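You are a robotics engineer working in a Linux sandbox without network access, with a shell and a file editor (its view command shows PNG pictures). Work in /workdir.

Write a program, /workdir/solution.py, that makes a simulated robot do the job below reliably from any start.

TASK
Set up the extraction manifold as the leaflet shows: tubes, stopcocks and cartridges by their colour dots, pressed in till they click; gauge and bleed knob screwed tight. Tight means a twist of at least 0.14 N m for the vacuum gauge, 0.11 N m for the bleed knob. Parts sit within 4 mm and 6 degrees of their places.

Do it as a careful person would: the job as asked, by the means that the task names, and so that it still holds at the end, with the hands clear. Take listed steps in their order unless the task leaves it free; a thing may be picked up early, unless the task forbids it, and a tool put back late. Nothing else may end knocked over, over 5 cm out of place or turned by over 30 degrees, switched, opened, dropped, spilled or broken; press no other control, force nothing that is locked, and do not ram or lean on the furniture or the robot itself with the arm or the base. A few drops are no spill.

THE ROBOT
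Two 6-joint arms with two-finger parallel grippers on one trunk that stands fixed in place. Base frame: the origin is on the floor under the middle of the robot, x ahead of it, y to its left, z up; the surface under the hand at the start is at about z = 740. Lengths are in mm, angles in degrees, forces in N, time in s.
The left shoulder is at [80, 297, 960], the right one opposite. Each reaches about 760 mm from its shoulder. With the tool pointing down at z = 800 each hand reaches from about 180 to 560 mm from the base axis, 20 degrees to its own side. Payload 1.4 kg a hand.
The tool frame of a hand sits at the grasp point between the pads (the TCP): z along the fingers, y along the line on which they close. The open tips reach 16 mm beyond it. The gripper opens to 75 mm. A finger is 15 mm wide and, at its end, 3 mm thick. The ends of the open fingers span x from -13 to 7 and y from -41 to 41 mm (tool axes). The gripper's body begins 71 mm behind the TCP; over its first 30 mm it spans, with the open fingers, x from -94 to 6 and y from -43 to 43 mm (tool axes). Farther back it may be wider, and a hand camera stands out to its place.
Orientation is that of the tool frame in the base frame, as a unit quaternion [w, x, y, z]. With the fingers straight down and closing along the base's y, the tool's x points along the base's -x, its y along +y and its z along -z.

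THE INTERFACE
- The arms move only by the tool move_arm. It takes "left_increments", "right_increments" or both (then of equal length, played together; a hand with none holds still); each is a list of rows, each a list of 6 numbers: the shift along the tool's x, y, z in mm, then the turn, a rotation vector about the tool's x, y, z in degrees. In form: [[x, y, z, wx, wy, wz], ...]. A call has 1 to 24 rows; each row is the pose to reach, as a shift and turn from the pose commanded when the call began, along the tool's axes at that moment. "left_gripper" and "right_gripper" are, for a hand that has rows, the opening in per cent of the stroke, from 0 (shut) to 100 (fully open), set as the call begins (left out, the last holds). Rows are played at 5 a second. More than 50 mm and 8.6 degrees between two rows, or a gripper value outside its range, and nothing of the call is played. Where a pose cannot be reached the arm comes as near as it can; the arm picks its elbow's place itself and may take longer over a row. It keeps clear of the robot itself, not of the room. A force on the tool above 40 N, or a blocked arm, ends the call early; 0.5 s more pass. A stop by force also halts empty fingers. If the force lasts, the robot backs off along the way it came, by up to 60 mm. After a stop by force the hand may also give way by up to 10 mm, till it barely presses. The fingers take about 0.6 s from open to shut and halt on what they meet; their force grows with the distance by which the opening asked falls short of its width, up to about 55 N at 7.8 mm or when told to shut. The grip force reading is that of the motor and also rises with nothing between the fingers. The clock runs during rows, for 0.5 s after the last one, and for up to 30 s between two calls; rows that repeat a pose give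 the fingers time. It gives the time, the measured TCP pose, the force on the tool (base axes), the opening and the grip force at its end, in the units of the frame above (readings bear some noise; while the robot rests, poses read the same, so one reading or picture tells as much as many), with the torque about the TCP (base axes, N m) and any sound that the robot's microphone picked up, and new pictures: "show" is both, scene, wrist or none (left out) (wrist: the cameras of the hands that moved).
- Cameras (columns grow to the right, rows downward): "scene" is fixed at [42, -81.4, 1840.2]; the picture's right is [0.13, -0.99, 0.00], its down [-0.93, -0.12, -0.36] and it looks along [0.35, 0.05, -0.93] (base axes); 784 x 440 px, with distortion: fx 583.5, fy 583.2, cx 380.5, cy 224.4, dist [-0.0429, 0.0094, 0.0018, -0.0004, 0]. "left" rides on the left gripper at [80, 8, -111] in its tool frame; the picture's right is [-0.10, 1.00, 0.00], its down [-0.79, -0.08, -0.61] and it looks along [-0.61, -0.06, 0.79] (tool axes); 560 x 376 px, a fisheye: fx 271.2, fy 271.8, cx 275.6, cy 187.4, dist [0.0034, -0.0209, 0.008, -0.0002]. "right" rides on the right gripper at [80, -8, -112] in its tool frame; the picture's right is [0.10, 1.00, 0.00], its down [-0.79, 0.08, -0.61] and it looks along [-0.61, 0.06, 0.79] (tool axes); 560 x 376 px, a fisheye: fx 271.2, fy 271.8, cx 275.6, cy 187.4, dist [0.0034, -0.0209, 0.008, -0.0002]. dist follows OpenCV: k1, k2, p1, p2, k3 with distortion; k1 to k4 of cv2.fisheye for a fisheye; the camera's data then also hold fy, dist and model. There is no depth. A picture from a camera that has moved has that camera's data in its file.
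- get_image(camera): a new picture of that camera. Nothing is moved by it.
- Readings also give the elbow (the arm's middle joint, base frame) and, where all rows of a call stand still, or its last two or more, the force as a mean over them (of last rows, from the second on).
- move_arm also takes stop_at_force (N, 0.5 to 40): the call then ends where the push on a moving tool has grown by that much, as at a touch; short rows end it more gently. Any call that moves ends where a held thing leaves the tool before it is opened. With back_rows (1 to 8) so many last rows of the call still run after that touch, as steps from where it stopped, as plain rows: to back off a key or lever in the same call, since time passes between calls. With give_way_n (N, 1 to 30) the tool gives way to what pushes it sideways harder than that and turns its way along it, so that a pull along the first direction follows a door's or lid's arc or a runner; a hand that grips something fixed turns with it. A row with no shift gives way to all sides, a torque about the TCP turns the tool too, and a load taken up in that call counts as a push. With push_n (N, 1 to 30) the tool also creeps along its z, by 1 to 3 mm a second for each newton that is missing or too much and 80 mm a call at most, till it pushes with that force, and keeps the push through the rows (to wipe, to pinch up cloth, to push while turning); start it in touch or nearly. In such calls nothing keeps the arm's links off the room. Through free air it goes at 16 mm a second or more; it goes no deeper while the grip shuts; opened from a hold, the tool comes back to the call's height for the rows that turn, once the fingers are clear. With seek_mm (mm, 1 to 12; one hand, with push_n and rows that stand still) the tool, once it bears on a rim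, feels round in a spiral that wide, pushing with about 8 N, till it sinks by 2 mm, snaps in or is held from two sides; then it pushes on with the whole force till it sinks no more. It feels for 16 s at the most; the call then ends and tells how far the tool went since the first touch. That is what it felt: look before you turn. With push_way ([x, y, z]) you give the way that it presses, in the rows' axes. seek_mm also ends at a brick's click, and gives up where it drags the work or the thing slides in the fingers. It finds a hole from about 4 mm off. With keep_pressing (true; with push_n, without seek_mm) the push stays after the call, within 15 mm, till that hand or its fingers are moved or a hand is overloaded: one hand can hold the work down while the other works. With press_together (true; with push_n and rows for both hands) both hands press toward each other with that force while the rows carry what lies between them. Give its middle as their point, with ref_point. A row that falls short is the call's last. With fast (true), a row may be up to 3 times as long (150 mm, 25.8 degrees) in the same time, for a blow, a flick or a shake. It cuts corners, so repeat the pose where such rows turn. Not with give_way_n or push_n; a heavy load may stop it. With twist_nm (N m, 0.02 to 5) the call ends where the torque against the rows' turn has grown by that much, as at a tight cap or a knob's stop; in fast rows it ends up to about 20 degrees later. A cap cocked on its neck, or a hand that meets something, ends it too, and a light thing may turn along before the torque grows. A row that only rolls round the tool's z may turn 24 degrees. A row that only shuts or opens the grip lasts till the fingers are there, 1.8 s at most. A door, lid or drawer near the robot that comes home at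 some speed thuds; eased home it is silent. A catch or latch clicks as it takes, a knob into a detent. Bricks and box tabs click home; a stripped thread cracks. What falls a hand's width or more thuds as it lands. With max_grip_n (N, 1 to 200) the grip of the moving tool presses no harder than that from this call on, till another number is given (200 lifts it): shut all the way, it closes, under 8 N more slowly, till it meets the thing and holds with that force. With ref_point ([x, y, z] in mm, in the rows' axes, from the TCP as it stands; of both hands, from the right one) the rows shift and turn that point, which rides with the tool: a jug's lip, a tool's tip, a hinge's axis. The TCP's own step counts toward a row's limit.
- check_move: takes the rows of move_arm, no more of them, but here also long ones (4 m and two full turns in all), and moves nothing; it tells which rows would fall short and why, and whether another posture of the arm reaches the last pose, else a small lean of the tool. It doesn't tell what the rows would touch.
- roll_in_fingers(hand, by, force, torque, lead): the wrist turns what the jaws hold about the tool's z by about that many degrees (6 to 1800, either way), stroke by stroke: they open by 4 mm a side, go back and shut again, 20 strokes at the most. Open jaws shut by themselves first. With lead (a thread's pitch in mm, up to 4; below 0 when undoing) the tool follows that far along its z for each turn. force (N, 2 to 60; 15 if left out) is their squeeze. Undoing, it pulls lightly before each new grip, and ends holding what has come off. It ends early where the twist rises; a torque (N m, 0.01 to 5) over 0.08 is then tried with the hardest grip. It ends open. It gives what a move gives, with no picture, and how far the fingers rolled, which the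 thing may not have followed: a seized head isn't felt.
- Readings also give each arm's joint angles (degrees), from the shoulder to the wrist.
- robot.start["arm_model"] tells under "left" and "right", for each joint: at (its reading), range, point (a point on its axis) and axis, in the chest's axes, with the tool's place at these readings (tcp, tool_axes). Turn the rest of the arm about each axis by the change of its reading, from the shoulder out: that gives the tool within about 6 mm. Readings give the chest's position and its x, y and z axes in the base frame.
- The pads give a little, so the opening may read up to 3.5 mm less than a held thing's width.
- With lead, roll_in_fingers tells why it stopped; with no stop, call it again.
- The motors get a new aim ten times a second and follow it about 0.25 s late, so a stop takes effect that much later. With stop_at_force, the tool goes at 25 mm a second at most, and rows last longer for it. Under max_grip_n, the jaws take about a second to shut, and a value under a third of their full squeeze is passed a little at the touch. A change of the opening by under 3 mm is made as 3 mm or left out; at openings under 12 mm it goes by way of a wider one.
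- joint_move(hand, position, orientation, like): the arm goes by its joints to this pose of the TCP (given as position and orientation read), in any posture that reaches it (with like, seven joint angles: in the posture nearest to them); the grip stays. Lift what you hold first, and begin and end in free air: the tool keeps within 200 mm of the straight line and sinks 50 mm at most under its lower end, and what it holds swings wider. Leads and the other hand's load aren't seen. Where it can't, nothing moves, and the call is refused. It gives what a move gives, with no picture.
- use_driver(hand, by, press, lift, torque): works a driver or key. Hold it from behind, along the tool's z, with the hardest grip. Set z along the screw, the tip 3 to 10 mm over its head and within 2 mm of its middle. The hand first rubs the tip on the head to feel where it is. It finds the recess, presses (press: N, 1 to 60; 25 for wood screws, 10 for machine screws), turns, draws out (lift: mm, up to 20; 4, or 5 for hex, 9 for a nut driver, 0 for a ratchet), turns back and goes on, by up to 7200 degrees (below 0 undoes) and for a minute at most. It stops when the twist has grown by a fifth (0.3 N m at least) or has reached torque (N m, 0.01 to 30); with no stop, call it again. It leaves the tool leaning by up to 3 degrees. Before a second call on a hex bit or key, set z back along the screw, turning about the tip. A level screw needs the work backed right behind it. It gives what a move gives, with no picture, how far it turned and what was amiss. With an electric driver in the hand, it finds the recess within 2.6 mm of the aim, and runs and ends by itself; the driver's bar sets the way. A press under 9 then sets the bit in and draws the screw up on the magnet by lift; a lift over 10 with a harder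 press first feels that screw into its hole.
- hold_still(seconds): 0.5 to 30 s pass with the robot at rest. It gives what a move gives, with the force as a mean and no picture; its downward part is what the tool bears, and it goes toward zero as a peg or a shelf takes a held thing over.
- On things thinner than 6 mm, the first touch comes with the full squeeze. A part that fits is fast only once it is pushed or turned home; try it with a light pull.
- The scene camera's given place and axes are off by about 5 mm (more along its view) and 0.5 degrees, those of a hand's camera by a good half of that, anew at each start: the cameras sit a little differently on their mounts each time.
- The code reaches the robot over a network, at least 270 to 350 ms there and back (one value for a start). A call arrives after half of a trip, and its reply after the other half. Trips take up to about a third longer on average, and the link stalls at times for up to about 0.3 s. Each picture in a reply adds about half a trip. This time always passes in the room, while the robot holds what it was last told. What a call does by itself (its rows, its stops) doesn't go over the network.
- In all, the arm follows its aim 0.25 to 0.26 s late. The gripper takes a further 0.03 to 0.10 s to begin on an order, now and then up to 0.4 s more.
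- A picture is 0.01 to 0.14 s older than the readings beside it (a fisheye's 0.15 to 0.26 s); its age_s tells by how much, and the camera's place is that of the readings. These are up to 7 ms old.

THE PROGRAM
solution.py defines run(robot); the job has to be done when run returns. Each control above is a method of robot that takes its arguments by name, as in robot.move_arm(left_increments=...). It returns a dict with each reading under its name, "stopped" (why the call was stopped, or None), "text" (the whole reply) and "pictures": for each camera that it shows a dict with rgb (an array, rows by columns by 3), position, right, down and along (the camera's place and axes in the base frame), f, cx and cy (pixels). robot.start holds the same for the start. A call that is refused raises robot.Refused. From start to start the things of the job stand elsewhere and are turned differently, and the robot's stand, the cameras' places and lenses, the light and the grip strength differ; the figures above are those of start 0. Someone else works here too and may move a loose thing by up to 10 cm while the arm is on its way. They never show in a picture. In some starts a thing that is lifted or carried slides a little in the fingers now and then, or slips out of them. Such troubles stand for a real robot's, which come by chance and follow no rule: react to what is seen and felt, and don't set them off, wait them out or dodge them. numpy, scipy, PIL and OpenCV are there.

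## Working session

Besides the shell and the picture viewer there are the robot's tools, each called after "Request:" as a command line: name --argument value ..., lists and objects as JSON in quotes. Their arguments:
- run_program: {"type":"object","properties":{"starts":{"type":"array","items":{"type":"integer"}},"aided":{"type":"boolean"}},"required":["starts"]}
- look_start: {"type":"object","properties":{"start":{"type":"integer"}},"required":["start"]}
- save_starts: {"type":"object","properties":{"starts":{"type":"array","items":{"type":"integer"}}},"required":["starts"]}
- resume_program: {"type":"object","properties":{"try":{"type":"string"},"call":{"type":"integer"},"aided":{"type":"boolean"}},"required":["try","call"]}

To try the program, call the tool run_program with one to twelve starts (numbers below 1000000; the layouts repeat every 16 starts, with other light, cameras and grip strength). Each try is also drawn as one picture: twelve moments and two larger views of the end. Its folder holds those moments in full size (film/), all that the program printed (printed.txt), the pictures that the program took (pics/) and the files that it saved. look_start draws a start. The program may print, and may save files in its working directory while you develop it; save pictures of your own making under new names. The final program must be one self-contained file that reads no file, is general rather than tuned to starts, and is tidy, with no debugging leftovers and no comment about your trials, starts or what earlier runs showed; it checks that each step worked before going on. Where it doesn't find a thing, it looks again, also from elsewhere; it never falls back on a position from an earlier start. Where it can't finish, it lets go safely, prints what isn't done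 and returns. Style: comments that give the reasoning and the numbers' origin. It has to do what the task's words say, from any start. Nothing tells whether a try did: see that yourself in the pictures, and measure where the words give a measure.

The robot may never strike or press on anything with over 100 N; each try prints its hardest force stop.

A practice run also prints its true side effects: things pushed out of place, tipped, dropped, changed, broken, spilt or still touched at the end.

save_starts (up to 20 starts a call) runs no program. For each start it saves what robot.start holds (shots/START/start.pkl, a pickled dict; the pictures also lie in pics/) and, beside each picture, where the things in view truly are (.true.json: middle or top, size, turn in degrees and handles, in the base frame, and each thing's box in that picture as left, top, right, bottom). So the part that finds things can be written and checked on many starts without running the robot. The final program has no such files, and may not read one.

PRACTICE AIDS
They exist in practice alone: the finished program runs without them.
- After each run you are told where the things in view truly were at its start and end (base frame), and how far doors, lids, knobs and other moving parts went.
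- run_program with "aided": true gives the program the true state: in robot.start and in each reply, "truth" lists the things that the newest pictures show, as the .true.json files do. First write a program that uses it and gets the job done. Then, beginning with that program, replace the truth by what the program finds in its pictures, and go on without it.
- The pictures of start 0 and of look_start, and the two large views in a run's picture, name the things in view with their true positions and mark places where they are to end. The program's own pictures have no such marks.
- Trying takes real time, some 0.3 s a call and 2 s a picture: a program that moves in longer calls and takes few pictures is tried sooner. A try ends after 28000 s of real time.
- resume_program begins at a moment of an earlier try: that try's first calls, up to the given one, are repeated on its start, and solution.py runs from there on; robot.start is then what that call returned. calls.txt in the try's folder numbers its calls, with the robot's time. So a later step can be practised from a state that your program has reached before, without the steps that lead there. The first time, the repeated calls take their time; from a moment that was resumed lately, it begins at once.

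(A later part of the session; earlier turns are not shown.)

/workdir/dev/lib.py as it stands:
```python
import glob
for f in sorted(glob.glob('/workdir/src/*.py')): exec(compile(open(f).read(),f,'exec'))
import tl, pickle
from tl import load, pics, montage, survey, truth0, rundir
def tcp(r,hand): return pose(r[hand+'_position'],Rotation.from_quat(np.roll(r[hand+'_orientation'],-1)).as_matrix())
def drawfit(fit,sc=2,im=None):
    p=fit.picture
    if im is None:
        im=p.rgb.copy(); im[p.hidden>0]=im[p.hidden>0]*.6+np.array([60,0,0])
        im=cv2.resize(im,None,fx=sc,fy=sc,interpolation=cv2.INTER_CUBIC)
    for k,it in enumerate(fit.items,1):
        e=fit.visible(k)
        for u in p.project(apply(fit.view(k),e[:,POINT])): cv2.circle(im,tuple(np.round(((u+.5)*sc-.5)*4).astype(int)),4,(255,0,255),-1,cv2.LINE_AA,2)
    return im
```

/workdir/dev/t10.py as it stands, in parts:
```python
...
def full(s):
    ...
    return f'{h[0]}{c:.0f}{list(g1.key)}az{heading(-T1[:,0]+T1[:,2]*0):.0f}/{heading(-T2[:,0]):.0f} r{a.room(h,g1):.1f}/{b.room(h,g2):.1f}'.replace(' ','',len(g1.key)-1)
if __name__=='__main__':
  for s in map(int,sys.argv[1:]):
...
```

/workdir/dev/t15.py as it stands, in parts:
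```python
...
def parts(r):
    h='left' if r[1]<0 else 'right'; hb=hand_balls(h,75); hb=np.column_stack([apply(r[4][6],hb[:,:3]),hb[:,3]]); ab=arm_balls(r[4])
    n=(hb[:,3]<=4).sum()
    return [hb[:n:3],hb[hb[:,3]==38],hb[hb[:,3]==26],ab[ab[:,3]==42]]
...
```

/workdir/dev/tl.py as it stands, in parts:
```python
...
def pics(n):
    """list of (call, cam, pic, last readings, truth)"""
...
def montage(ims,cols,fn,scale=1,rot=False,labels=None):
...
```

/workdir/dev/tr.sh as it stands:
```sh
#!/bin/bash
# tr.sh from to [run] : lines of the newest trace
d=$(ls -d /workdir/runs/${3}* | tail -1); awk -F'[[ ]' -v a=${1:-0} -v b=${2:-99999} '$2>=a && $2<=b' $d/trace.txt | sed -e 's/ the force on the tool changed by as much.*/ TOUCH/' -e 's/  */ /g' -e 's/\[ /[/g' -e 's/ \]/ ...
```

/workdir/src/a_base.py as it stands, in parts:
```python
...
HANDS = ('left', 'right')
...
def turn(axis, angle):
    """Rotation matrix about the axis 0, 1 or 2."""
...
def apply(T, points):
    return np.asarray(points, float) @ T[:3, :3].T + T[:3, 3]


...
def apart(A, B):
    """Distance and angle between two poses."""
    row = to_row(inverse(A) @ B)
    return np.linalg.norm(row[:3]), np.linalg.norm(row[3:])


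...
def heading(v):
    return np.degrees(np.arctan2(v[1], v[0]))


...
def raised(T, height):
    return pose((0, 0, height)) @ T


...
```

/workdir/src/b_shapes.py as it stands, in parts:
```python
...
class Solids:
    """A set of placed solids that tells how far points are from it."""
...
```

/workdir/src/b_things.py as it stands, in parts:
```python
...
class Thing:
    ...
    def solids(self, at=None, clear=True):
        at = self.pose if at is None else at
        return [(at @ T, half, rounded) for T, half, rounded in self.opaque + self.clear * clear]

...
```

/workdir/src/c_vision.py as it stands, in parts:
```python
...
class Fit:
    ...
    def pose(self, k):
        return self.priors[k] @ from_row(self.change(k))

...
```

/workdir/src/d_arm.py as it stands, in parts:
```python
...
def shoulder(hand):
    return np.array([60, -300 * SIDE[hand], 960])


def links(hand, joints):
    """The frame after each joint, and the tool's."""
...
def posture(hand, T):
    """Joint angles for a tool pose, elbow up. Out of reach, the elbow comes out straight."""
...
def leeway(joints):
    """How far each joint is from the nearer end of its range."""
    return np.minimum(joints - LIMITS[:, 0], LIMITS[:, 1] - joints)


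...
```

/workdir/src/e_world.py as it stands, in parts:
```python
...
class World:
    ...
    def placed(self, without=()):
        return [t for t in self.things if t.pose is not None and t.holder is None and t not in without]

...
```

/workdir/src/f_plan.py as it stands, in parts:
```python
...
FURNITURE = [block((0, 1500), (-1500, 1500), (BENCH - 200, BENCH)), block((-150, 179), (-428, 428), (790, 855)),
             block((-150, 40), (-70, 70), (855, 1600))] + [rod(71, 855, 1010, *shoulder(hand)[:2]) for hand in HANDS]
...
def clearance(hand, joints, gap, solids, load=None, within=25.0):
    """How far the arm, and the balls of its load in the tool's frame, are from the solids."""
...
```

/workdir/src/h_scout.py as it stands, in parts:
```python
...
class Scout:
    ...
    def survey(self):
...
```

View /workdir/v/a.png

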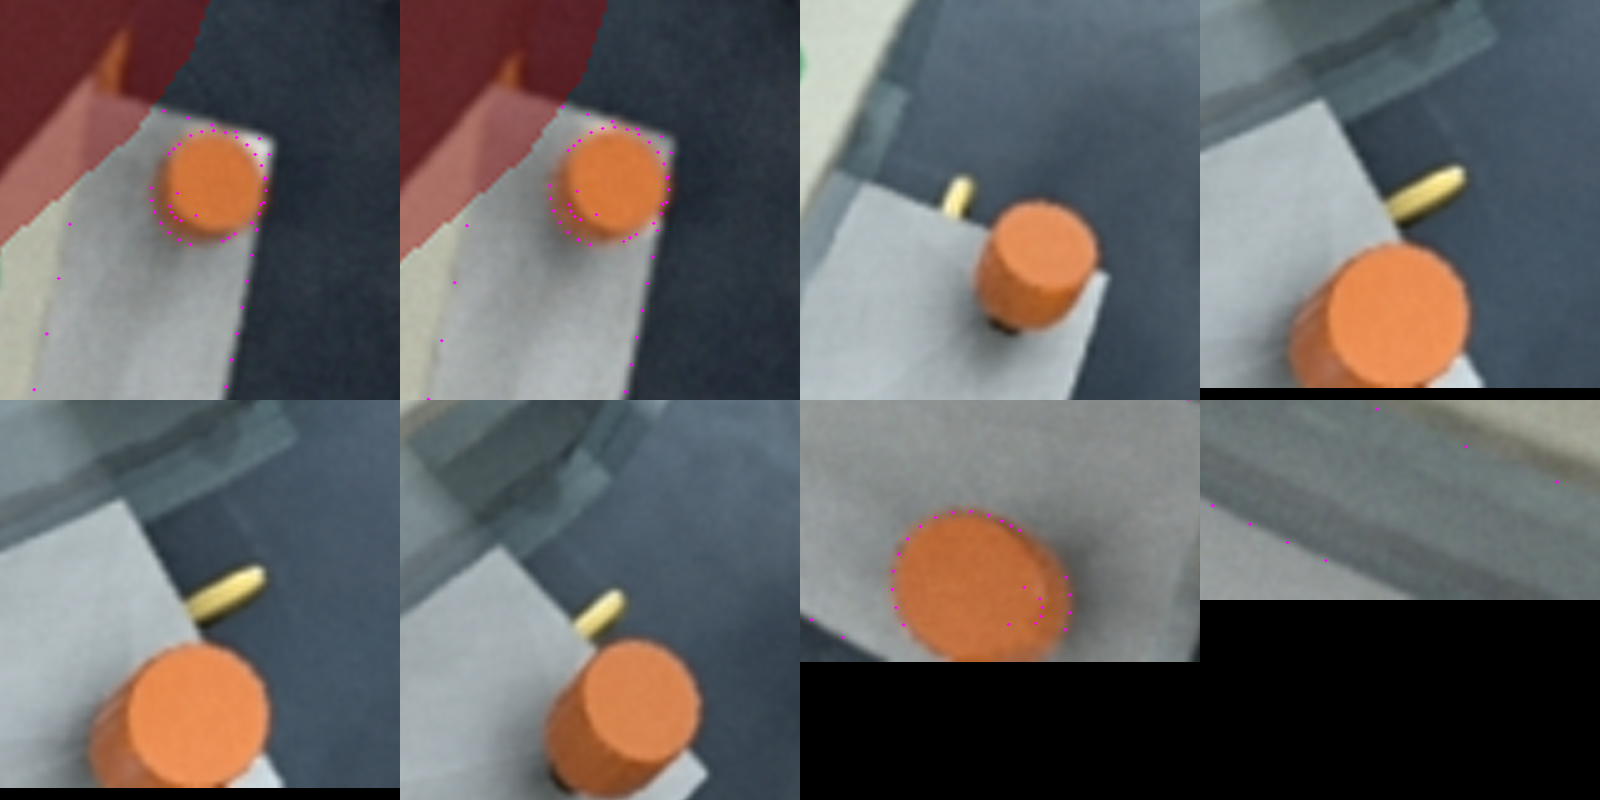

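```bash
cd /workdir/dev; cat x4.py; ls ../runs/01[2-6]*/trace.txt; W=200 ./tr.sh 0 400 015 | tail -32; W=200 ./tr.sh 0 400 016 | tail -22; grep STEP ../runs/017*/trace.txt
```

```text
def run(robot):
    robot,job=begin(robot); job=Handler(robot); rng=np.random.default_rng(1); out=[]
    job.arms['left'].swing(PARKED); job.arms['right'].swing(PARKED)
    body=Solids(FURNITURE[1:])
    for h in HANDS:
        arm=job.arms[h]; arm.swing(np.array([20,25,100,30,90,0.])); n=0
        while n<(260 if h=='right' else 80):
            T=tool_pose((0,SIDE[h]*rng.uniform(-560,180),rng.uniform(755,960)),rng.uniform(-130,130),rng.uniform(-30,85))
            xs=[x for x in range(480,120,-5) if leeway(posture(h,pose((x,0,0))@T)).min()>3]
            c=np.array([clearance(h,posture(h,pose((x,0,0))@T),40,body,within=70) for x in xs])
            if len(xs)<8 or c[0]<45 or c.min()>12: continue
            i=max(0,np.flatnonzero(c<45)[0]-1); xs=xs[i:i+22]
            if (np.diff(xs)!=-5).any(): continue
            Ts=[pose((x,0,0))@T for x in xs]; Ts=[pose((30,0,60))@Ts[0]]+Ts
            try: r=robot.check_move(**{h+'_increments':[to_row(inverse(arm.read)@A).tolist() for A in Ts]})
            except robot.Refused as e: r={'text':'REF '+str(e)}
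            out.append((h,Ts,r['text'])); n+=1
        arm.swing(PARKED)
    pickle.dump(out,open('body.pkl','wb')); print(out[-1][2][:600]); print(out[-2][2][:600])
../runs/012_start1/trace.txt
../runs/013_start1/trace.txt
../runs/014_start1/trace.txt
../runs/015_start1/trace.txt
../runs/016_start1/trace.txt
[254 360s] r 1 d [-0.3 -0.2 -0.2] err [-0.2 -0.4 -0.2] 0.3 at [310.7 -66.3 799.2] F [0.5 0.3 -0.3] T [0 -1 0] gap 52.0 {open: 52.0}
[255 361s] still [0. 0. 0.] [0.3 0.1 -1.]
[256 362s] r 1 d [-0.2 -0.5 1.2] err [-1.1 0.1 0.9] 0.3 at [310.6 -66.6 800.6] F [0.1 0.5 -0.4] T [0 0 -1] gap 52.0 
[257 363s] look r d [-0.4 0.7 0.3 0. -0.1 -0.] tank:12/75 leaflet:32/89
[257 363s] CHECKPOINT 
[258 365s] r 1 d [-0.3 -0.1 -0.6] err [-0.4 -0. 0.7] 0.3 at [310.8 -66.1 800.5] F [-0.9 1.1 0.2] T [0 4 0] gap 41.2 {max_grip_n: 12, open: 0.0}
[259 368s] r 6 d [-0.1 0.6 0.4] err [0.2 -0.6 -0.8] 23.1 at [310.5 -65.8 800.4] F [-0.9 -0.4 0.2] T [1 -2 -21] gap 41.0 {twist_nm: 0.2} stopped in row 3 (right hand): the torque grew by the amount ask
[259 368s] turned -6.642055060858817
[260 370s] still [-0. 0. -0.1] [-1.2 0.9 -0.3]
[261 371s] r 1 d [-0.1 0. 0.1] err [-0.1 0. 0.1] 0.1 at [310.4 -65.8 800.5] F [1. 1. 0.9] T [4 2 0] gap 52.0 {open: 52.0}
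[262 372s] still [0. -0. -0.] [-0.3 0. -0.1]
[263 373s] r 1 d [-0.2 -0.8 -1.6] err [-1.4 0.4 -0.2] 0.6 at [310.4 -66.3 799.4] F [-0.9 0.7 -1.3] T [1 -4 -1] gap 52.0 
[264 374s] look r d [0.2 -0.6 -0.1 -0. -0. 0.] tank:12/75 leaflet:31/86
[264 374s] CHECKPOINT 
[265 377s] r 1 d [-0.2 -0.5 -0.3] err [-0.6 -0. -0.2] 0.6 at [311.7 -67. 799.4] F [0. 2.6 0.3] T [0 0 -3] gap 41.2 {max_grip_n: 12, open: 0.0}
[266 378s] r 6 d [0. 0.8 0.3] err [0.7 -1.1 -2.] 27.4 at [311.6 -66.4 799.5] F [-0.4 -0.1 0.1] T [-2 -3 -20] gap 41.2 {twist_nm: 0.2} stopped in row 3 (right hand): the torque grew by the amount asked
[266 378s] turned -2.3309075019484635
[267 381s] still [-0. 0. -0.1] [0.1 0.9 0.7]
[268 382s] r 1 d [-0.6 -0.2 0.] err [-0.5 -0.3 0.] 0.2 at [311.1 -66.7 799.5] F [-0.5 0.6 0.4] T [0 2 -1] gap 52.0 {open: 52.0}
[269 384s] still [0. -0. -0.1] [0.4 0. 0.4]
[270 384s] r 1 d [-0.3 -0.5 -0.4] err [-0.8 -0.4 -0.4] 0.1 at [310.9 -67.1 799.3] F [-0.9 -0.1 0.7] T [0 -2 0] gap 52.0 
[271 386s] look r d [-0.1 -0.2 -0.1 -0. -0. -0.] tank:14/82 leaflet:32/89
[271 386s] CHECKPOINT 
[272 388s] r 1 d [-0.4 0.3 -0.7] err [-0.7 -0.1 -0.3] 0.6 at [311.2 -66.8 799.5] F [-0.2 -0.1 0.6] T [1 0 1] gap 41.6 {max_grip_n: 12, open: 0.0}
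[273 390s] r 6 d [0. 1.4 1.] err [0.1 -0.3 -1.2] 19.7 at [310.8 -65.9 799.8] F [-2.3 0.6 0.] T [0 0 -9] gap 41.2 {twist_nm: 0.2} stopped in row 3 (right hand): the torque grew by the amount asked; the
[273 390s] turned -10.001000835180097
[274 392s] still [0. 0. -0.1] [0.4 1.4 0.]
[275 393s] r 1 d [-1.3 -0.2 -0.5] err [-1.2 -0.3 -0.5] 0.2 at [309.6 -66.2 799.3] F [0.8 -0.4 -0.1] T [1 3 6] gap 52.2 {open: 52.0}
[276 394s] still [0. 0. 0.] [-0.7 -0.5 0.9]
[277 395s] r 2 d [1.1 -1.4 -0.9] err [-0.6 -0.5 -0.6] 0.2 at [311.1 -67.1 799.1] F [0. 0.3 -1.] T [3 -6 -4] gap 52.2 
[278 396s] look r d [0. 0.1 0.4 0. 0. 0.] tank:16/89 leaflet:32/89
[278 396s] CHECKPOINT 
[357 293s] r 4 d [0.4 -2.7 -2.3] err [-1.5 0.1 -0.5] 0.3 at [310.2 -66.5 799.1] F [-1.3 -0.8 0.2] T [3 -1 -4] gap 51.7 
[358 294s] look r d [-0.1 -3.2 -0.3 -0.1 -0. -0.1] tank:9/60 leaflet:31/86
[359 296s] r 1 d [-1.1 0.4 -0.8] err [-2.3 0.4 -0.8] 0.6 at [312.4 -67.3 799.1] F [-3. 0. 1.5] T [-5 -18 -27] gap 40.9 {max_grip_n: 55, open: 0.0}
[360 299s] r 2 d [-2. 1.2 0.7] err [-1.2 -0. -0.2] 0.8 at [310.2 -66.7 799.5] F [0.9 -1.2 2.] T [-18 9 27] gap 40.7 
[361 301s] r 2 d [0. 0.3 0.4] err [-1.5 -0.2 -0.1] 1.8 at [309.8 -66.7 799.6] F [4.8 -0.5 0.3] T [1 44 80] gap 40.5 
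[362 303s] r 2 d [0.1 1.2 0.] err [-1.7 0.6 -0.4] 2.5 at [309.4 -65.7 799.3] F [4.6 -4.9 1.7] T [3 38 92] gap 40.7 
[363 305s] r 2 d [-0.1 1. 0.4] err [-2.1 1.4 -0.3] 2.7 at [308.7 -64.9 799.4] F [6.3 2.7 -0.1] T [4 39 80] gap 40.9 
[364 308s] r 2 d [-1.2 1.7 0.4] err [-3.6 2.9 -0.2] 3.2 at [307. -63.2 799.5] F [6.1 2. -0.9] T [2 40 104] gap 40.9 
[365 310s] r 2 d [-0.5 -0.3 0.2] err [-4.2 2.4 -0.3] 2.8 at [306.1 -63.4 799.4] F [1.6 -0.6 0.9] T [-8 7 42] gap 40.9 
[366 312s] r 1 d [2.6 -2.5 0.2] err [-1.6 -0.1 -0.1] 0.8 at [308.5 -65.9 799.6] F [0.6 0. 1.2] T [3 0 -1] gap 51.8 {open: 52.0}
[367 314s] r 4 d [-0.7 -2.3 -1.8] err [-1. -0.3 -0.1] 0.3 at [310.6 -67.1 799.6] F [-0.8 -0.2 -0.2] T [2 -2 -3] gap 51.8 
[368 315s] look r d [0.1 0.4 0.1 -0. 0. 0.] leaflet:32/89
[369 317s] r 1 d [-2.2 0.6 -0.5] err [-2.8 0.3 -0.3] 0.7 at [308.5 -66.3 799.2] F [1.3 0.6 0.2] T [6 17 12] gap 40.9 {max_grip_n: 55, open: 0.0}
[370 319s] r 2 d [-1.5 -0.3 0.4] err [-4.6 -0.5 -0.3] 1.8 at [306.8 -67. 799.4] F [3.1 0.4 -1.3] T [-1 32 62] gap 40.9 
[371 321s] r 2 d [-0.3 0.5 -0.1] err [-5.1 -0.5 -0.7] 2.1 at [306.1 -66.9 799.] F [-2.7 -6.8 6.8] T [4 -3 30] gap 40.7 
[372 324s] r 2 d [0.1 1.2 0.3] err [-5.3 0.4 -0.7] 2.9 at [305.8 -65.9 799.1] F [-0.1 -6.5 5.5] T [5 20 76] gap 40.5 
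[373 326s] r 2 d [0.5 1.6 0.3] err [-5. 1.7 -0.7] 3.3 at [305.8 -64.5 799.] F [-0.8 -6.6 2.9] T [13 19 91] gap 40.7 
[374 328s] r 2 d [0.5 1.2 0.4] err [-4.7 2.7 -0.6] 3.4 at [305.8 -63.3 799.1] F [1.6 -3. 0.8] T [1 24 84] gap 40.9 
[375 331s] r 2 d [0.6 0.9 0.] err [-4.3 3.4 -0.9] 3.2 at [306. -62.4 798.8] F [-0.5 -3. 3.8] T [0 16 70] gap 40.9 
[376 332s] r 1 d [1.9 -2.2 0.2] err [-2.4 1.2 -0.7] 1.2 at [307.8 -64.6 799.] F [-0.8 -0.4 0.1] T [-1 3 4] gap 51.8 {open: 52.0}
[377 334s] r 4 d [0.1 -3.3 -0.9] err [-1.3 0. 0.2] 0.2 at [310.4 -66.8 799.8] F [-0.2 -0.3 -1.1] T [2 0 1] gap 51.8 
[378 334s] look r d [-0. 0.3 -0. 0. -0. 0.] leaflet:30/83
[56 90s] STEP knob ('right', (-5, 22, 8), 340, 190)
[79 132s] STEP rack ('right', (90, 15), 0, 0)
[106 194s] STEP red tube ('right', (40, 90, 7), 150, 130)
[132 268s] STEP yellow tube ('right', (40, 90, 7), 150, 120)
```

```bash
cd /workdir/dev; grep -h "twist_nm" ../runs/015*/trace.txt | sed -e 's/  */ /g' | awk '{ $1=$1; print }' | sed -e 's/.*err/err/' | cut -c1-130 | sed -e 's/at \[[^]]*\]//' | tail -42; grep -n "twist" -A12 -B22 x3.py | head -70
```

```text
err [-0.8 0.8 -0. ] 0.3  F [ 0.2 -0.9 0.9] T [-4 -6 5] gap 41.0 {'twist_nm': 0.2}
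err [-0.8 0.4 0.1] 0.2  F [-2.8 -2.1 0.8] T [ 3 -5 -5] gap 41.4 {'twist_nm': 0.2}
err [-1.7 0.3 -0.7] 0.2  F [-3.4 -3.5 5.3] T [8 7 1] gap 41.6 {'twist_nm': 0.2}
err [-1.6 0.2 -0.6] 0.3  F [-1.3 -2.5 3.8] T [4 7 7] gap 41.0 {'twist_nm': 0.2}
err [-1.8 -0.5 -0.9] 0.6  F [-1.8 0. -0.4] T [-4 -8 3] gap 41.0 {'twist_nm': 0.2}
err [-0.8 0.8 -0.2] 0.3  F [-1.3 -1.6 1.9] T [4 1 5] gap 41.6 {'twist_nm': 0.2}
err [-1.3 0.1 -0.6] 0.4  F [-6.7 -6.7 9.5] T [-2 -2 9] gap 41.2 {'twist_nm': 0.2}
err [-1.6 -0. -0.6] 0.5  F [-2.8 -1.9 4.6] T [4 4 0] gap 41.2 {'twist_nm': 0.2}
err [-1.4 0.3 -0.8] 0.2  F [ 0. 0. -0.5] T [ 2 -6 3] gap 41.0 {'twist_nm': 0.2}
err [-1. 0.6 -1. ] 0.2  F [-2.7 -3.9 5.2] T [ 3 2 -2] gap 41.0 {'twist_nm': 0.2}
err [-1.2 0.5 -0.8] 0.3  F [-0.6 -1. 0.4] T [-3 -4 6] gap 41.6 {'twist_nm': 0.2}
err [-1.2 -0. -1.2] 0.8  F [ 0. -2.2 -1.3] T [-4 -6 20] gap 41.6 {'twist_nm': 0.2}
err [-0.1 -0.3 -1.9] 26.6  F [-0.5 1.4 0. ] T [ -3 -8 -14] gap 40.9 {'twist_nm': 0.2} stopped in row 3 (righ
err [ 0.2 -0.6 -0.8] 23.1  F [-0.9 -0.4 0.2] T [ 1 -2 -21] gap 41.0 {'twist_nm': 0.2} stopped in row 3 (righ
err [ 0.7 -1.1 -2. ] 27.4  F [-0.4 -0.1 0.1] T [ -2 -3 -20] gap 41.2 {'twist_nm': 0.2} stopped in row 3 (rig
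err [ 0.1 -0.3 -1.2] 19.7  F [-2.3 0.6 0. ] T [ 0 0 -9] gap 41.2 {'twist_nm': 0.2} stopped in row 3 (right h
1-def run(robot):
2-    robot,job=begin(robot,('011',73)); w=job.world; t=w.gauge; arm=job.arms['right']
3-    try:
4-        job.release(arm,54,30)
5-        t.pose=w.tank.pose@pose((*VALVE_HOLES[t.kind],BLOCK_TOP-6)); t.seat=w.tank
6-        site=Site(w,t,t.pose,30,4); h,g,ang=best_stroke(site); arm=job.arms[h]; say(h,g.key,g.azimuth,ang)
7-        job.travel(arm,raised(t.pose@g.frame,30),52); job.match(arm.view())
8-        arm.line(raised(t.pose@g.frame,12),5); arm.line(t.pose@g.frame,4,stop_at_force=10); checkpoint(job)
9-        for k in range(8):
10-            job.match(arm.view())
11-            arm.grip(0,max_grip_n=12); say('grip',robot.last[h+'_finger_force'],robot.last[h+'_ft_torque'])
12-            for part in range(2):
13:                ok=arm.follow([t.pose@spun(2,-a)@g.frame for a in np.arange(5,ang/2+1,5)+part*ang/2],twist_nm=0.15)
14-                say('torque',np.array(robot.last[h+'_ft_torque'])*100,job.height(type('A',(),dict(place=arm.place,hold=inverse(g.frame))),t.pose))
15-                if not ok: break
16-            job.match(arm.view())
17-            arm.grip(52); now=to_row(inverse(t.pose)@arm.place()@inverse(g.frame))[5]
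18-            arm.follow([t.pose@spun(2,a)@g.frame for a in np.linspace(now,0,int(-now/7)+2)[1:]])
19-            checkpoint(job)
20-    except Exception: traceback.print_exc(file=sys.stdout)
```

```bash
cd /workdir/dev; cat > lay.py <<'EOF'
from t10 import full
from lib import *
def draw(w,label='',S=.42,extra=()):
    im=np.full((int(800*S),int(1400*S),3),255,np.uint8); P=lambda p:(int((700-p[1])*S),int((850-p[0])*S))
    col=dict(tank=(160,160,0),rack=(120,120,120),lid=(0,170,220),tray=(200,120,80),stand=(90,90,90),leaflet=(0,0,0),gauge=(0,0,255),knob=(0,130,255),cartridge=(200,0,150))
    cv2.rectangle(im,P((179,428)),P((50,-428)),(210,210,210),-1)
    for h in HANDS:
        for r in (480,620): cv2.circle(im,P(shoulder(h)),int(r*S),(220,220,220),1)
    for t in w.placed():
        for T,half,r in t.solids():
            c=apply(T,np.array(list(itertools.product((-1,1),repeat=3)))*half); cv2.polylines(im,[cv2.convexHull(np.array([P(p) for p in c]))],True,col.get(t.kind,(0,160,0)),1)
        if t.kind in('rack','lid'): cv2.circle(im,P(apply(t.pose,(-90,-28,0))),3,(0,0,255),-1)
    cv2.putText(im,str(label),(5,20),0,.7,(0,0,0),2); im[:,-1]=0; im[-1]=0
    return im
if __name__=='__main__':
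    ims=[draw(full(s),s) for s in range(16)]
    cv2.imwrite('/workdir/v/a.png',np.vstack([np.hstack(ims[i:i+3]+[ims[0]*0]*(3-len(ims[i:i+3]))) for i in range(0,16,3)]))
EOF
python lay.py
```

```text
(no output)
```

View /workdir/v/a.png

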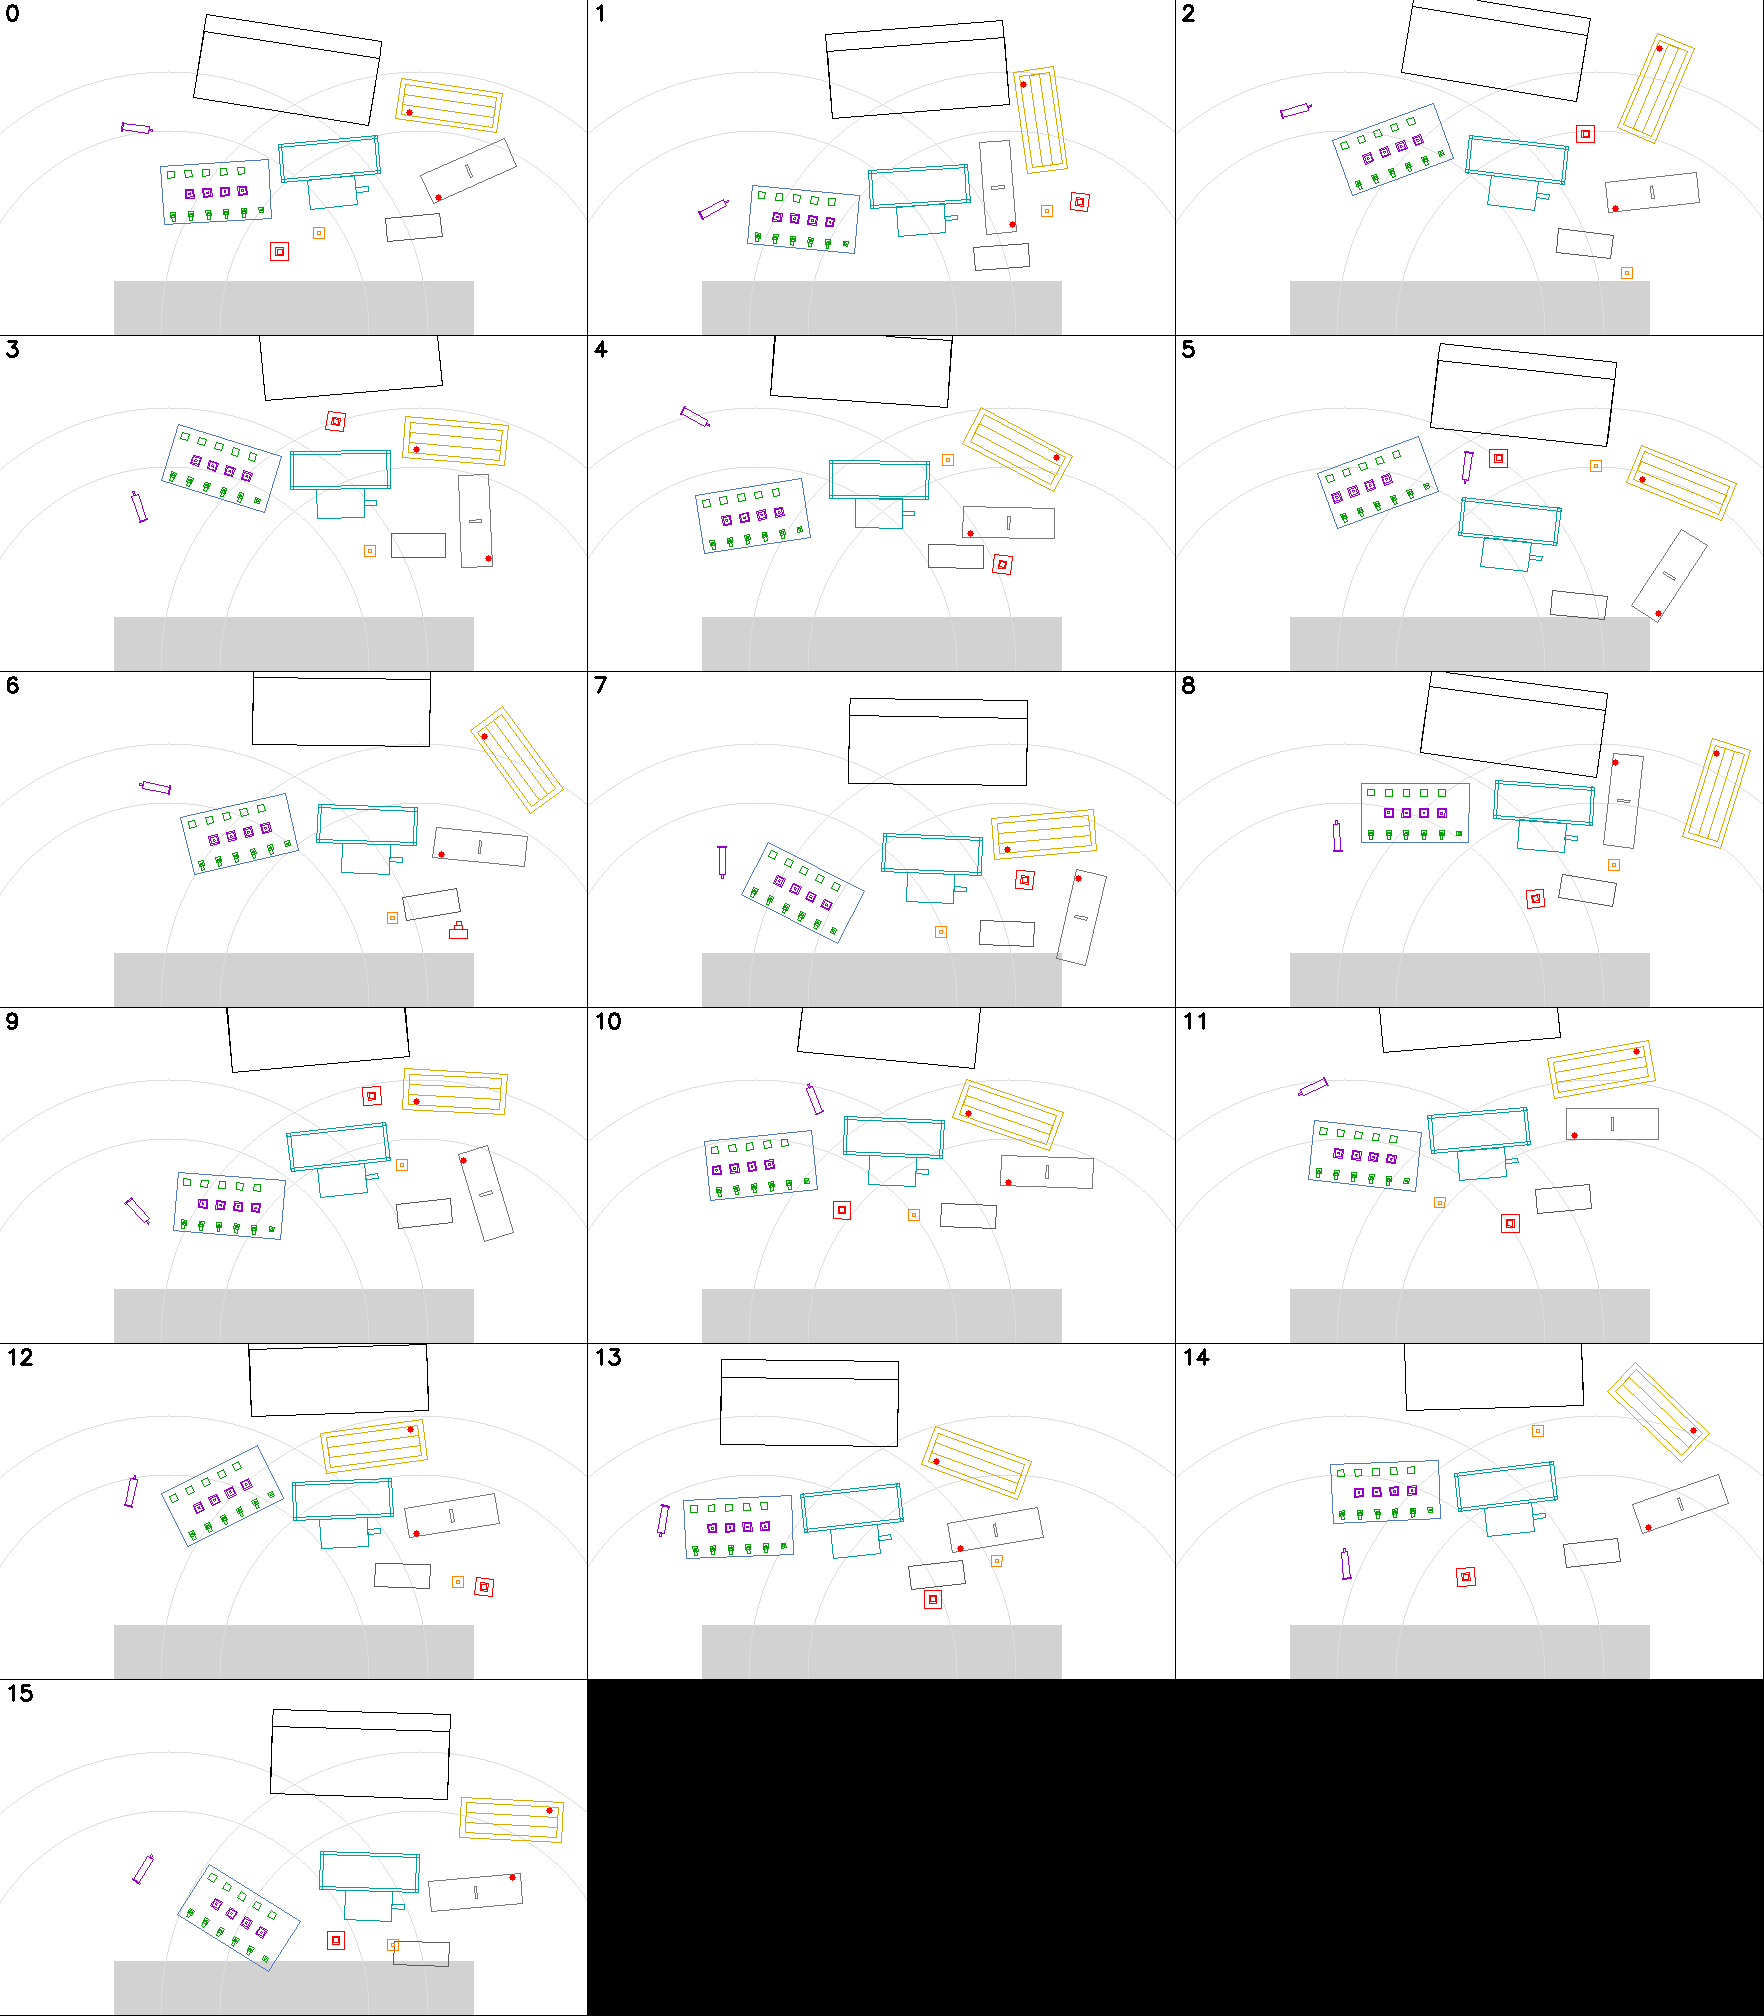

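```bash
cd /workdir/dev; cat > t25.py <<'EOF'
from lib import *
ims=[]
for s in (3,5,9,10,12,14):
    p=[p for p in pics(survey(s)) if p[1]=='scene'][-1][2]; ims.append(p['rgb'][40:380,60:700])
montage(ims,2,'a',1.4,labels=(3,5,9,10,12,14))
EOF
python t25.py
```

```text
(no output)
```

View /workdir/v/a.png

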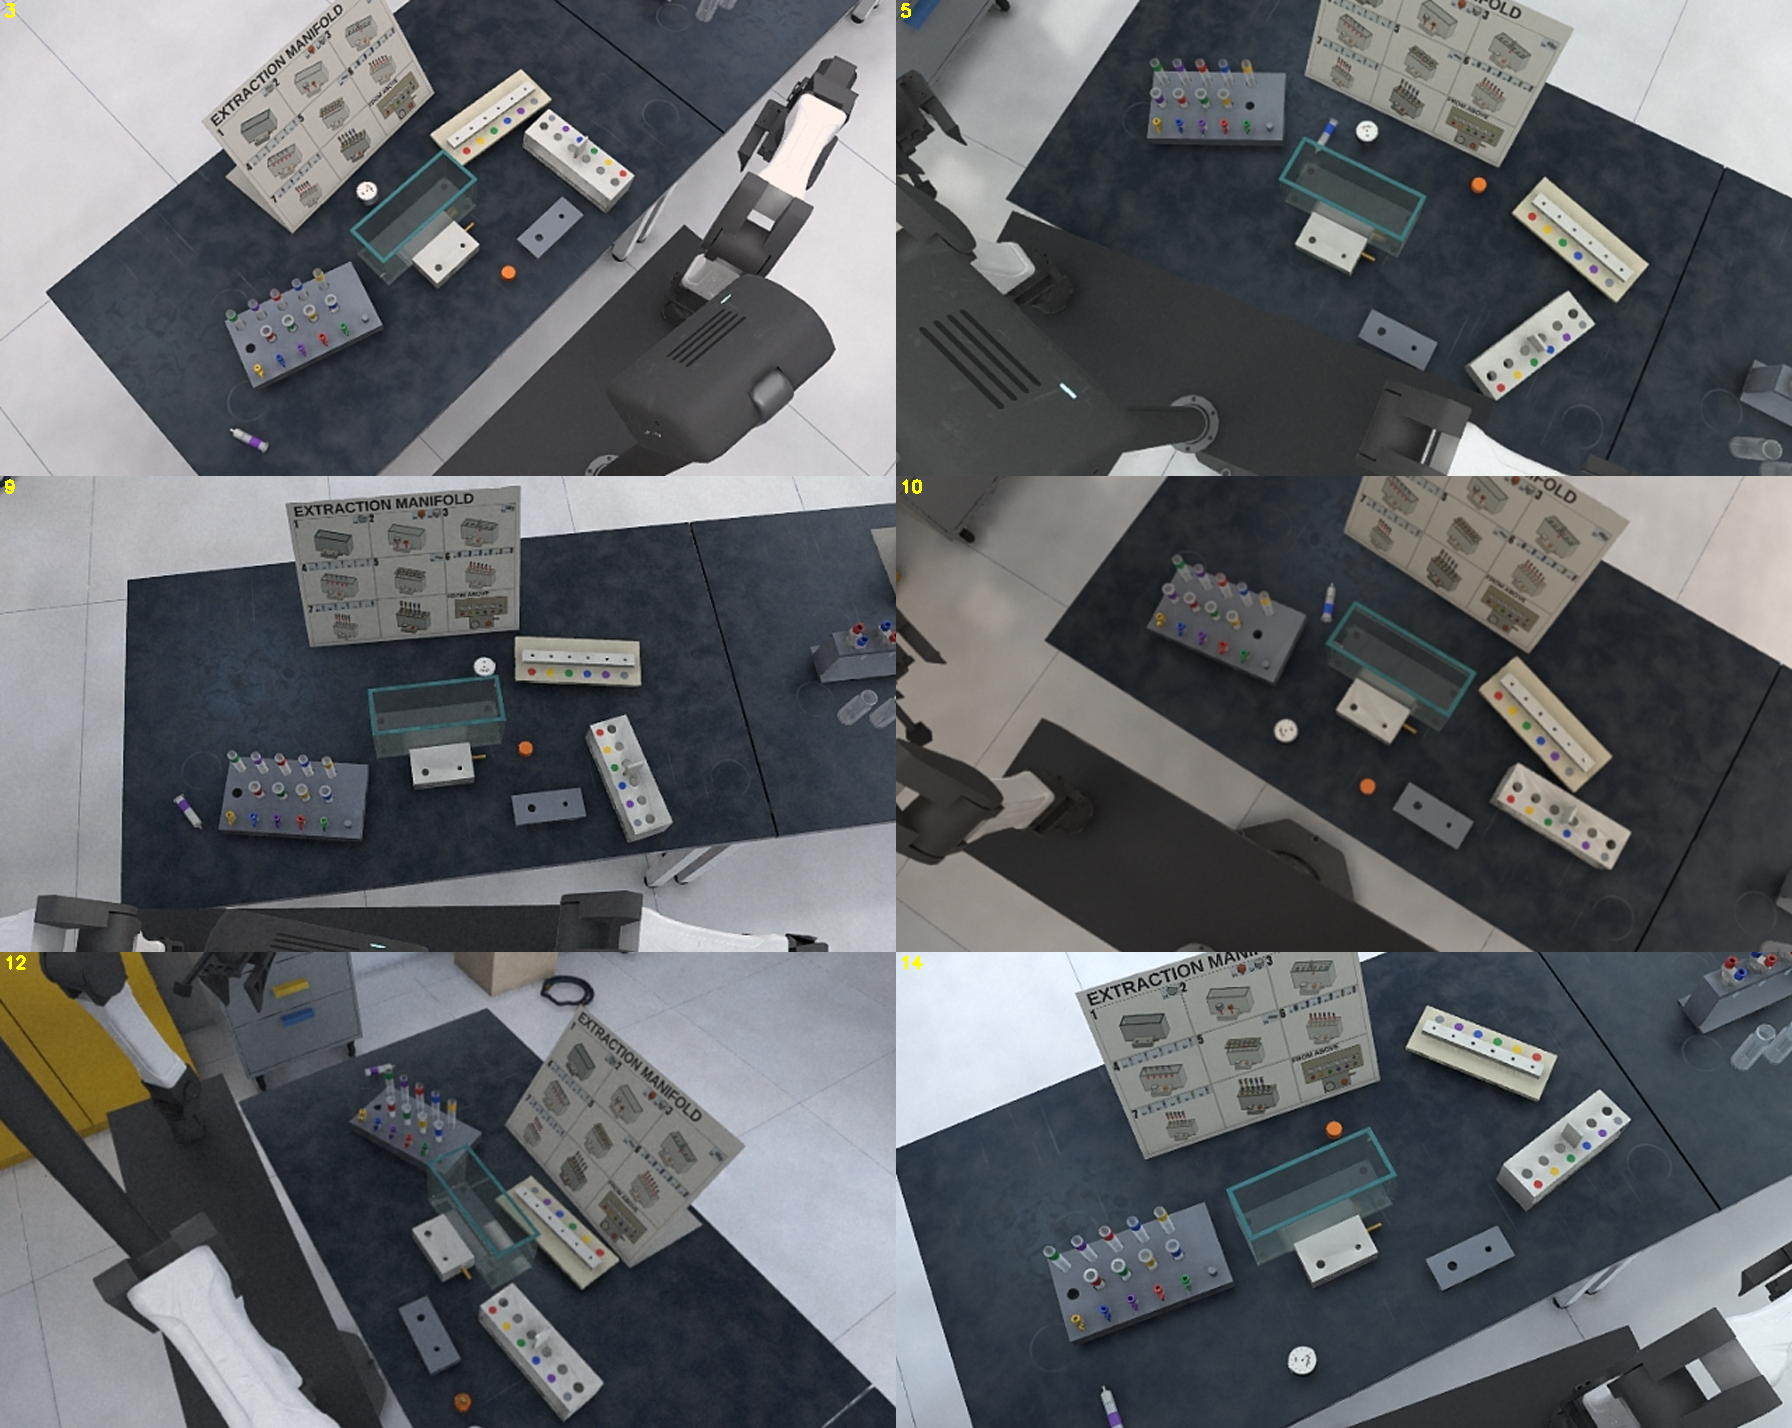

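```bash
cd /workdir/dev; cat > t26.py <<'EOF'
from t10 import full
from lib import *
import sys
def explore(s,t,w,places,span,slack):
    at=t.pose; up=at[:3,2]; res={}
    solids=Solids(FURNITURE+[x for q in w.placed() for x in q.solids()])
    standing=abs(up[2])>.9
    for h in HANDS:
      for az in (range(0,360,5) if standing else (heading(up),heading(-up))):
        for lean in range(-60,71,5):
          for tilt in (0,10,-10,20,-20,30,-30,40,-40):
            for height,beyond in places:
                T=pose(apply(at,(0,0,height)),turn(2,az)@turn(0,tilt)@turn(1,180-lean))@pose((0,0,-beyond))
                q=posture(h,T)
                if leeway(q).min()<2: continue
                if leeway(posture(h,raised(T,20))).min()<2: continue
                c=clearance(h,q,span+2*slack,solids if standing and not tilt else Solids(FURNITURE+[x for q_ in w.placed([t]) for x in q_.solids()]),within=8)
                if c>0.8: res.setdefault((h[0],abs(tilt)),[]).append((round(c,1),round(az),lean,tilt,height,beyond,int(leeway(q).min())))
    print(s,t.name,at[:3,3].round())
    for k in sorted(res): print('   ',k,len(res[k]),max(res[k],key=lambda r:min(r[0],5)+min(r[-1],10)/3))
for s in (3,5,9): w=full(s); explore(s,w.gauge,w,((30,4),(30,9),(34,11)),42,6)
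w=full(14); explore(14,w.knob,w,((22,8),(22,11)),26,6)
for s in (0,2,4,5,6,10,11):
    w=full(s); t=[t for t in w.parts['cartridge'] if t.seat is None][0]; explore(s,t,w,((45,11),(45,13),(25,11),(25,13),(58,13)),16,4)
EOF
time python t26.py 2>&1 | sed 's/np.float64//g'
```

```text
3 gauge [ 646. -100.  740.]
5 gauge [558. -68. 740.]
    ('l', 0) 59 ((5.7), 280, 45, 0, 30, 4, 15)
    ('l', 10) 156 (8, 260, 50, 10, 30, 4, 12)
    ('l', 20) 325 (8, 70, -30, -20, 30, 9, 11)
    ('l', 30) 166 (8, 50, -15, -30, 34, 11, 13)
    ('l', 40) 10 ((5.9), 315, 40, -40, 34, 11, 10)
    ('r', 0) 280 ((5.7), 45, 20, 0, 30, 4, 20)
    ('r', 10) 799 (8, 40, 20, 10, 30, 4, 10)
    ('r', 20) 724 ((6.6), 40, 25, 20, 30, 4, 16)
    ('r', 30) 320 ((6.0), 40, 30, 30, 34, 11, 22)
    ('r', 40) 7 ((3.7), 50, 50, 40, 34, 11, 24)
9 gauge [ 640. -186.  740.]
    ('r', 10) 4 ((2.7), 25, 30, 10, 30, 4, 12)
    ('r', 20) 8 ((5.5), 20, 30, 20, 30, 9, 10)
    ('r', 30) 35 ((6.7), 15, 30, 30, 30, 9, 13)
    ('r', 40) 4 ((3.0), 5, 25, 40, 34, 11, 13)
14 knob [ 643. -161.  740.]
    ('r', 0) 21 ((5.0), 65, 45, 0, 22, 8, 19)
    ('r', 10) 56 ((5.3), 25, 35, 10, 22, 8, 25)
    ('r', 20) 38 ((5.3), 20, 35, 20, 22, 11, 25)
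    ('r', 30) 34 ((4.2), 15, 30, 30, 22, 11, 11)
    ('r', 40) 16 ((1.9), 10, 30, 40, 22, 11, 19)
0 purple cartridge [539. 336. 747.]
    ('l', 0) 122 ((5.1), 83, -10, 0, 45, 13, 10)
    ('l', 10) 95 ((4.3), 83, 0, -10, 58, 13, 43)
    ('l', 20) 16 ((2.0), 83, 0, -20, 58, 13, 49)
2 purple cartridge [598. 378. 747.]
    ('l', 10) 69 ((4.3), 107, 0, -10, 58, 13, 27)
    ('l', 20) 16 ((2.0), 107, 0, -20, 58, 13, 27)
4 purple cartridge [636. 411. 747.]
    ('l', 0) 6 ((2.4), 60, 45, 0, 58, 13, 10)
5 blue cartridge [500.  12. 747.]
6 purple cartridge [583. 368. 747.]
    ('l', 0) 78 ((5.1), -101, -10, 0, 45, 13, 19)
    ('l', 10) 44 ((4.3), 79, 0, -10, 58, 13, 38)
    ('l', 20) 5 ((1.4), 79, -5, -20, 58, 13, 45)
10 blue cartridge [668. 175. 747.]
    ('l', 0) 3 ((1.6), 21, 35, 0, 25, 13, 21)
    ('l', 10) 5 ((2.0), 21, 20, -10, 58, 13, 20)
    ('l', 20) 1 ((0.8), 21, 10, -20, 58, 13, 8)
11 purple cartridge [644. 408. 747.]
    ('l', 20) 7 ((1.4), 116, -5, -20, 58, 13, 9)
real	1m8.889s
user	1m8.951s
sys	0m0.064s
```

```bash
cd /workdir/dev; cat > t27.py <<'EOF'
from t10 import full
from lib import *
from scipy.optimize import minimize
import sys
def explore(s,t,w,heights,beyonds,gap,tmax,without=()):
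    at=t.pose; up=at[:3,2]; standing=abs(up[2])>.9
    solids=Solids(FURNITURE+[x for q in w.placed([t,*without]) for x in q.solids()]); rng=np.random.default_rng(0)
    for h in HANDS:
      def T_(p):
        az,lean,tilt,height,beyond,side=p
        if not standing: az=heading(up) if np.cos(np.radians(az-heading(up)))>0 else heading(-up)
        return pose(apply(at,(0,0,np.clip(height,*heights))),turn(2,az)@turn(0,np.clip(tilt,-tmax,tmax))@turn(1,180-lean))@pose((np.clip(side,-4,4),0,-np.clip(beyond,*beyonds)))
      def f(p):
        q=posture(h,T_(p)); l=leeway(q).min()-2
        err=apart(links(h,q)[6],T_(p))[0]
        return -min(clearance(h,q,gap,solids,within=10),l*2-err*3+2)
      P=[np.r_[rng.uniform(-180,180),rng.uniform(-50,70),rng.uniform(-tmax,tmax),rng.uniform(*heights),rng.uniform(*beyonds),0] for _ in range(3000)]
      P=sorted(P,key=f)[:5]
      R=[minimize(f,p,method='Nelder-Mead',options=dict(maxfev=500,initial_simplex=np.vstack([p,p+np.diag([8,8,8,2,2,2])]))) for p in P]
      r=min(R,key=lambda r:r.fun); print(s,t.name,h,tmax,beyonds,round(-r.fun,1),r.x.round(),posture(h,T_(r.x)).round())
w=full(3)
for tm,b in ((25,(4,12)),(45,(4,14)),(45,(4,20))): explore(3,w.gauge,w,(24,37),b,52,tm,[w.lid,w.rack])
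w=full(5); t=[t for t in w.parts['cartridge'] if t.seat is None][0]
explore(5,t,w,(15,65),(8,13),23,25,[w.gauge]+w.parts['tube'])
w=full(10); t=[t for t in w.parts['cartridge'] if t.seat is None][0]
explore(10,t,w,(15,65),(8,13),23,25,[w.gauge]+w.parts['tube'])
EOF
time python t27.py 2>&1 | sed 's/np.float64//g'
```

```text
3 gauge left 25 (4, 12) -11.8 [-19.  49. -25.  35.  12.  -1.] [31. 86. 23. 18. 83. 27.]
3 gauge right 25 (4, 12) 5.5 [82. 59. -5. 44. -7. -5.] [  8.  80.  32.  40.  36. -62.]
3 gauge left 45 (4, 14) -6.4 [ 93. -42. -30.  35.  12.   1.] [ 26.  87.  29.  18.  66. 117.]
3 gauge right 45 (4, 14) 5.2 [-36.   1.  37.  40.  16. -20.] [ 9. 78. 32. 41. 65. 51.]
3 gauge left 45 (4, 20) -5.9 [ 89. -41. -35.  32.  20.  -0.] [ 25.  84.  36.  13.  65. 111.]
3 gauge right 45 (4, 20) 5.7 [-26.  11.  32.  37.  13.  -4.] [11. 77. 32. 42. 73. 45.]
5 blue cartridge left 25 (8, 13) 3.0 [-83.  19. -13.  65.  17.  -4.] [27. 77. 30. 50. 84. 22.]
5 blue cartridge right 25 (8, 13) -2.4 [-45.   5.  12.   7.  16.   6.] [30. 79. 28. 62. 83. 39.]
10 blue cartridge left 25 (8, 13) 5.2 [38. 19. -4. 67. 16. -5.] [15. 76. 32. 55. 98. 36.]
10 blue cartridge right 25 (8, 13) -11.4 [-44.  57.  -0.  66.  15.  -6.] [ 43.  89.  23.  13. 108.  12.]
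real	1m43.988s
user	1m43.465s
sys	0m0.183s
```

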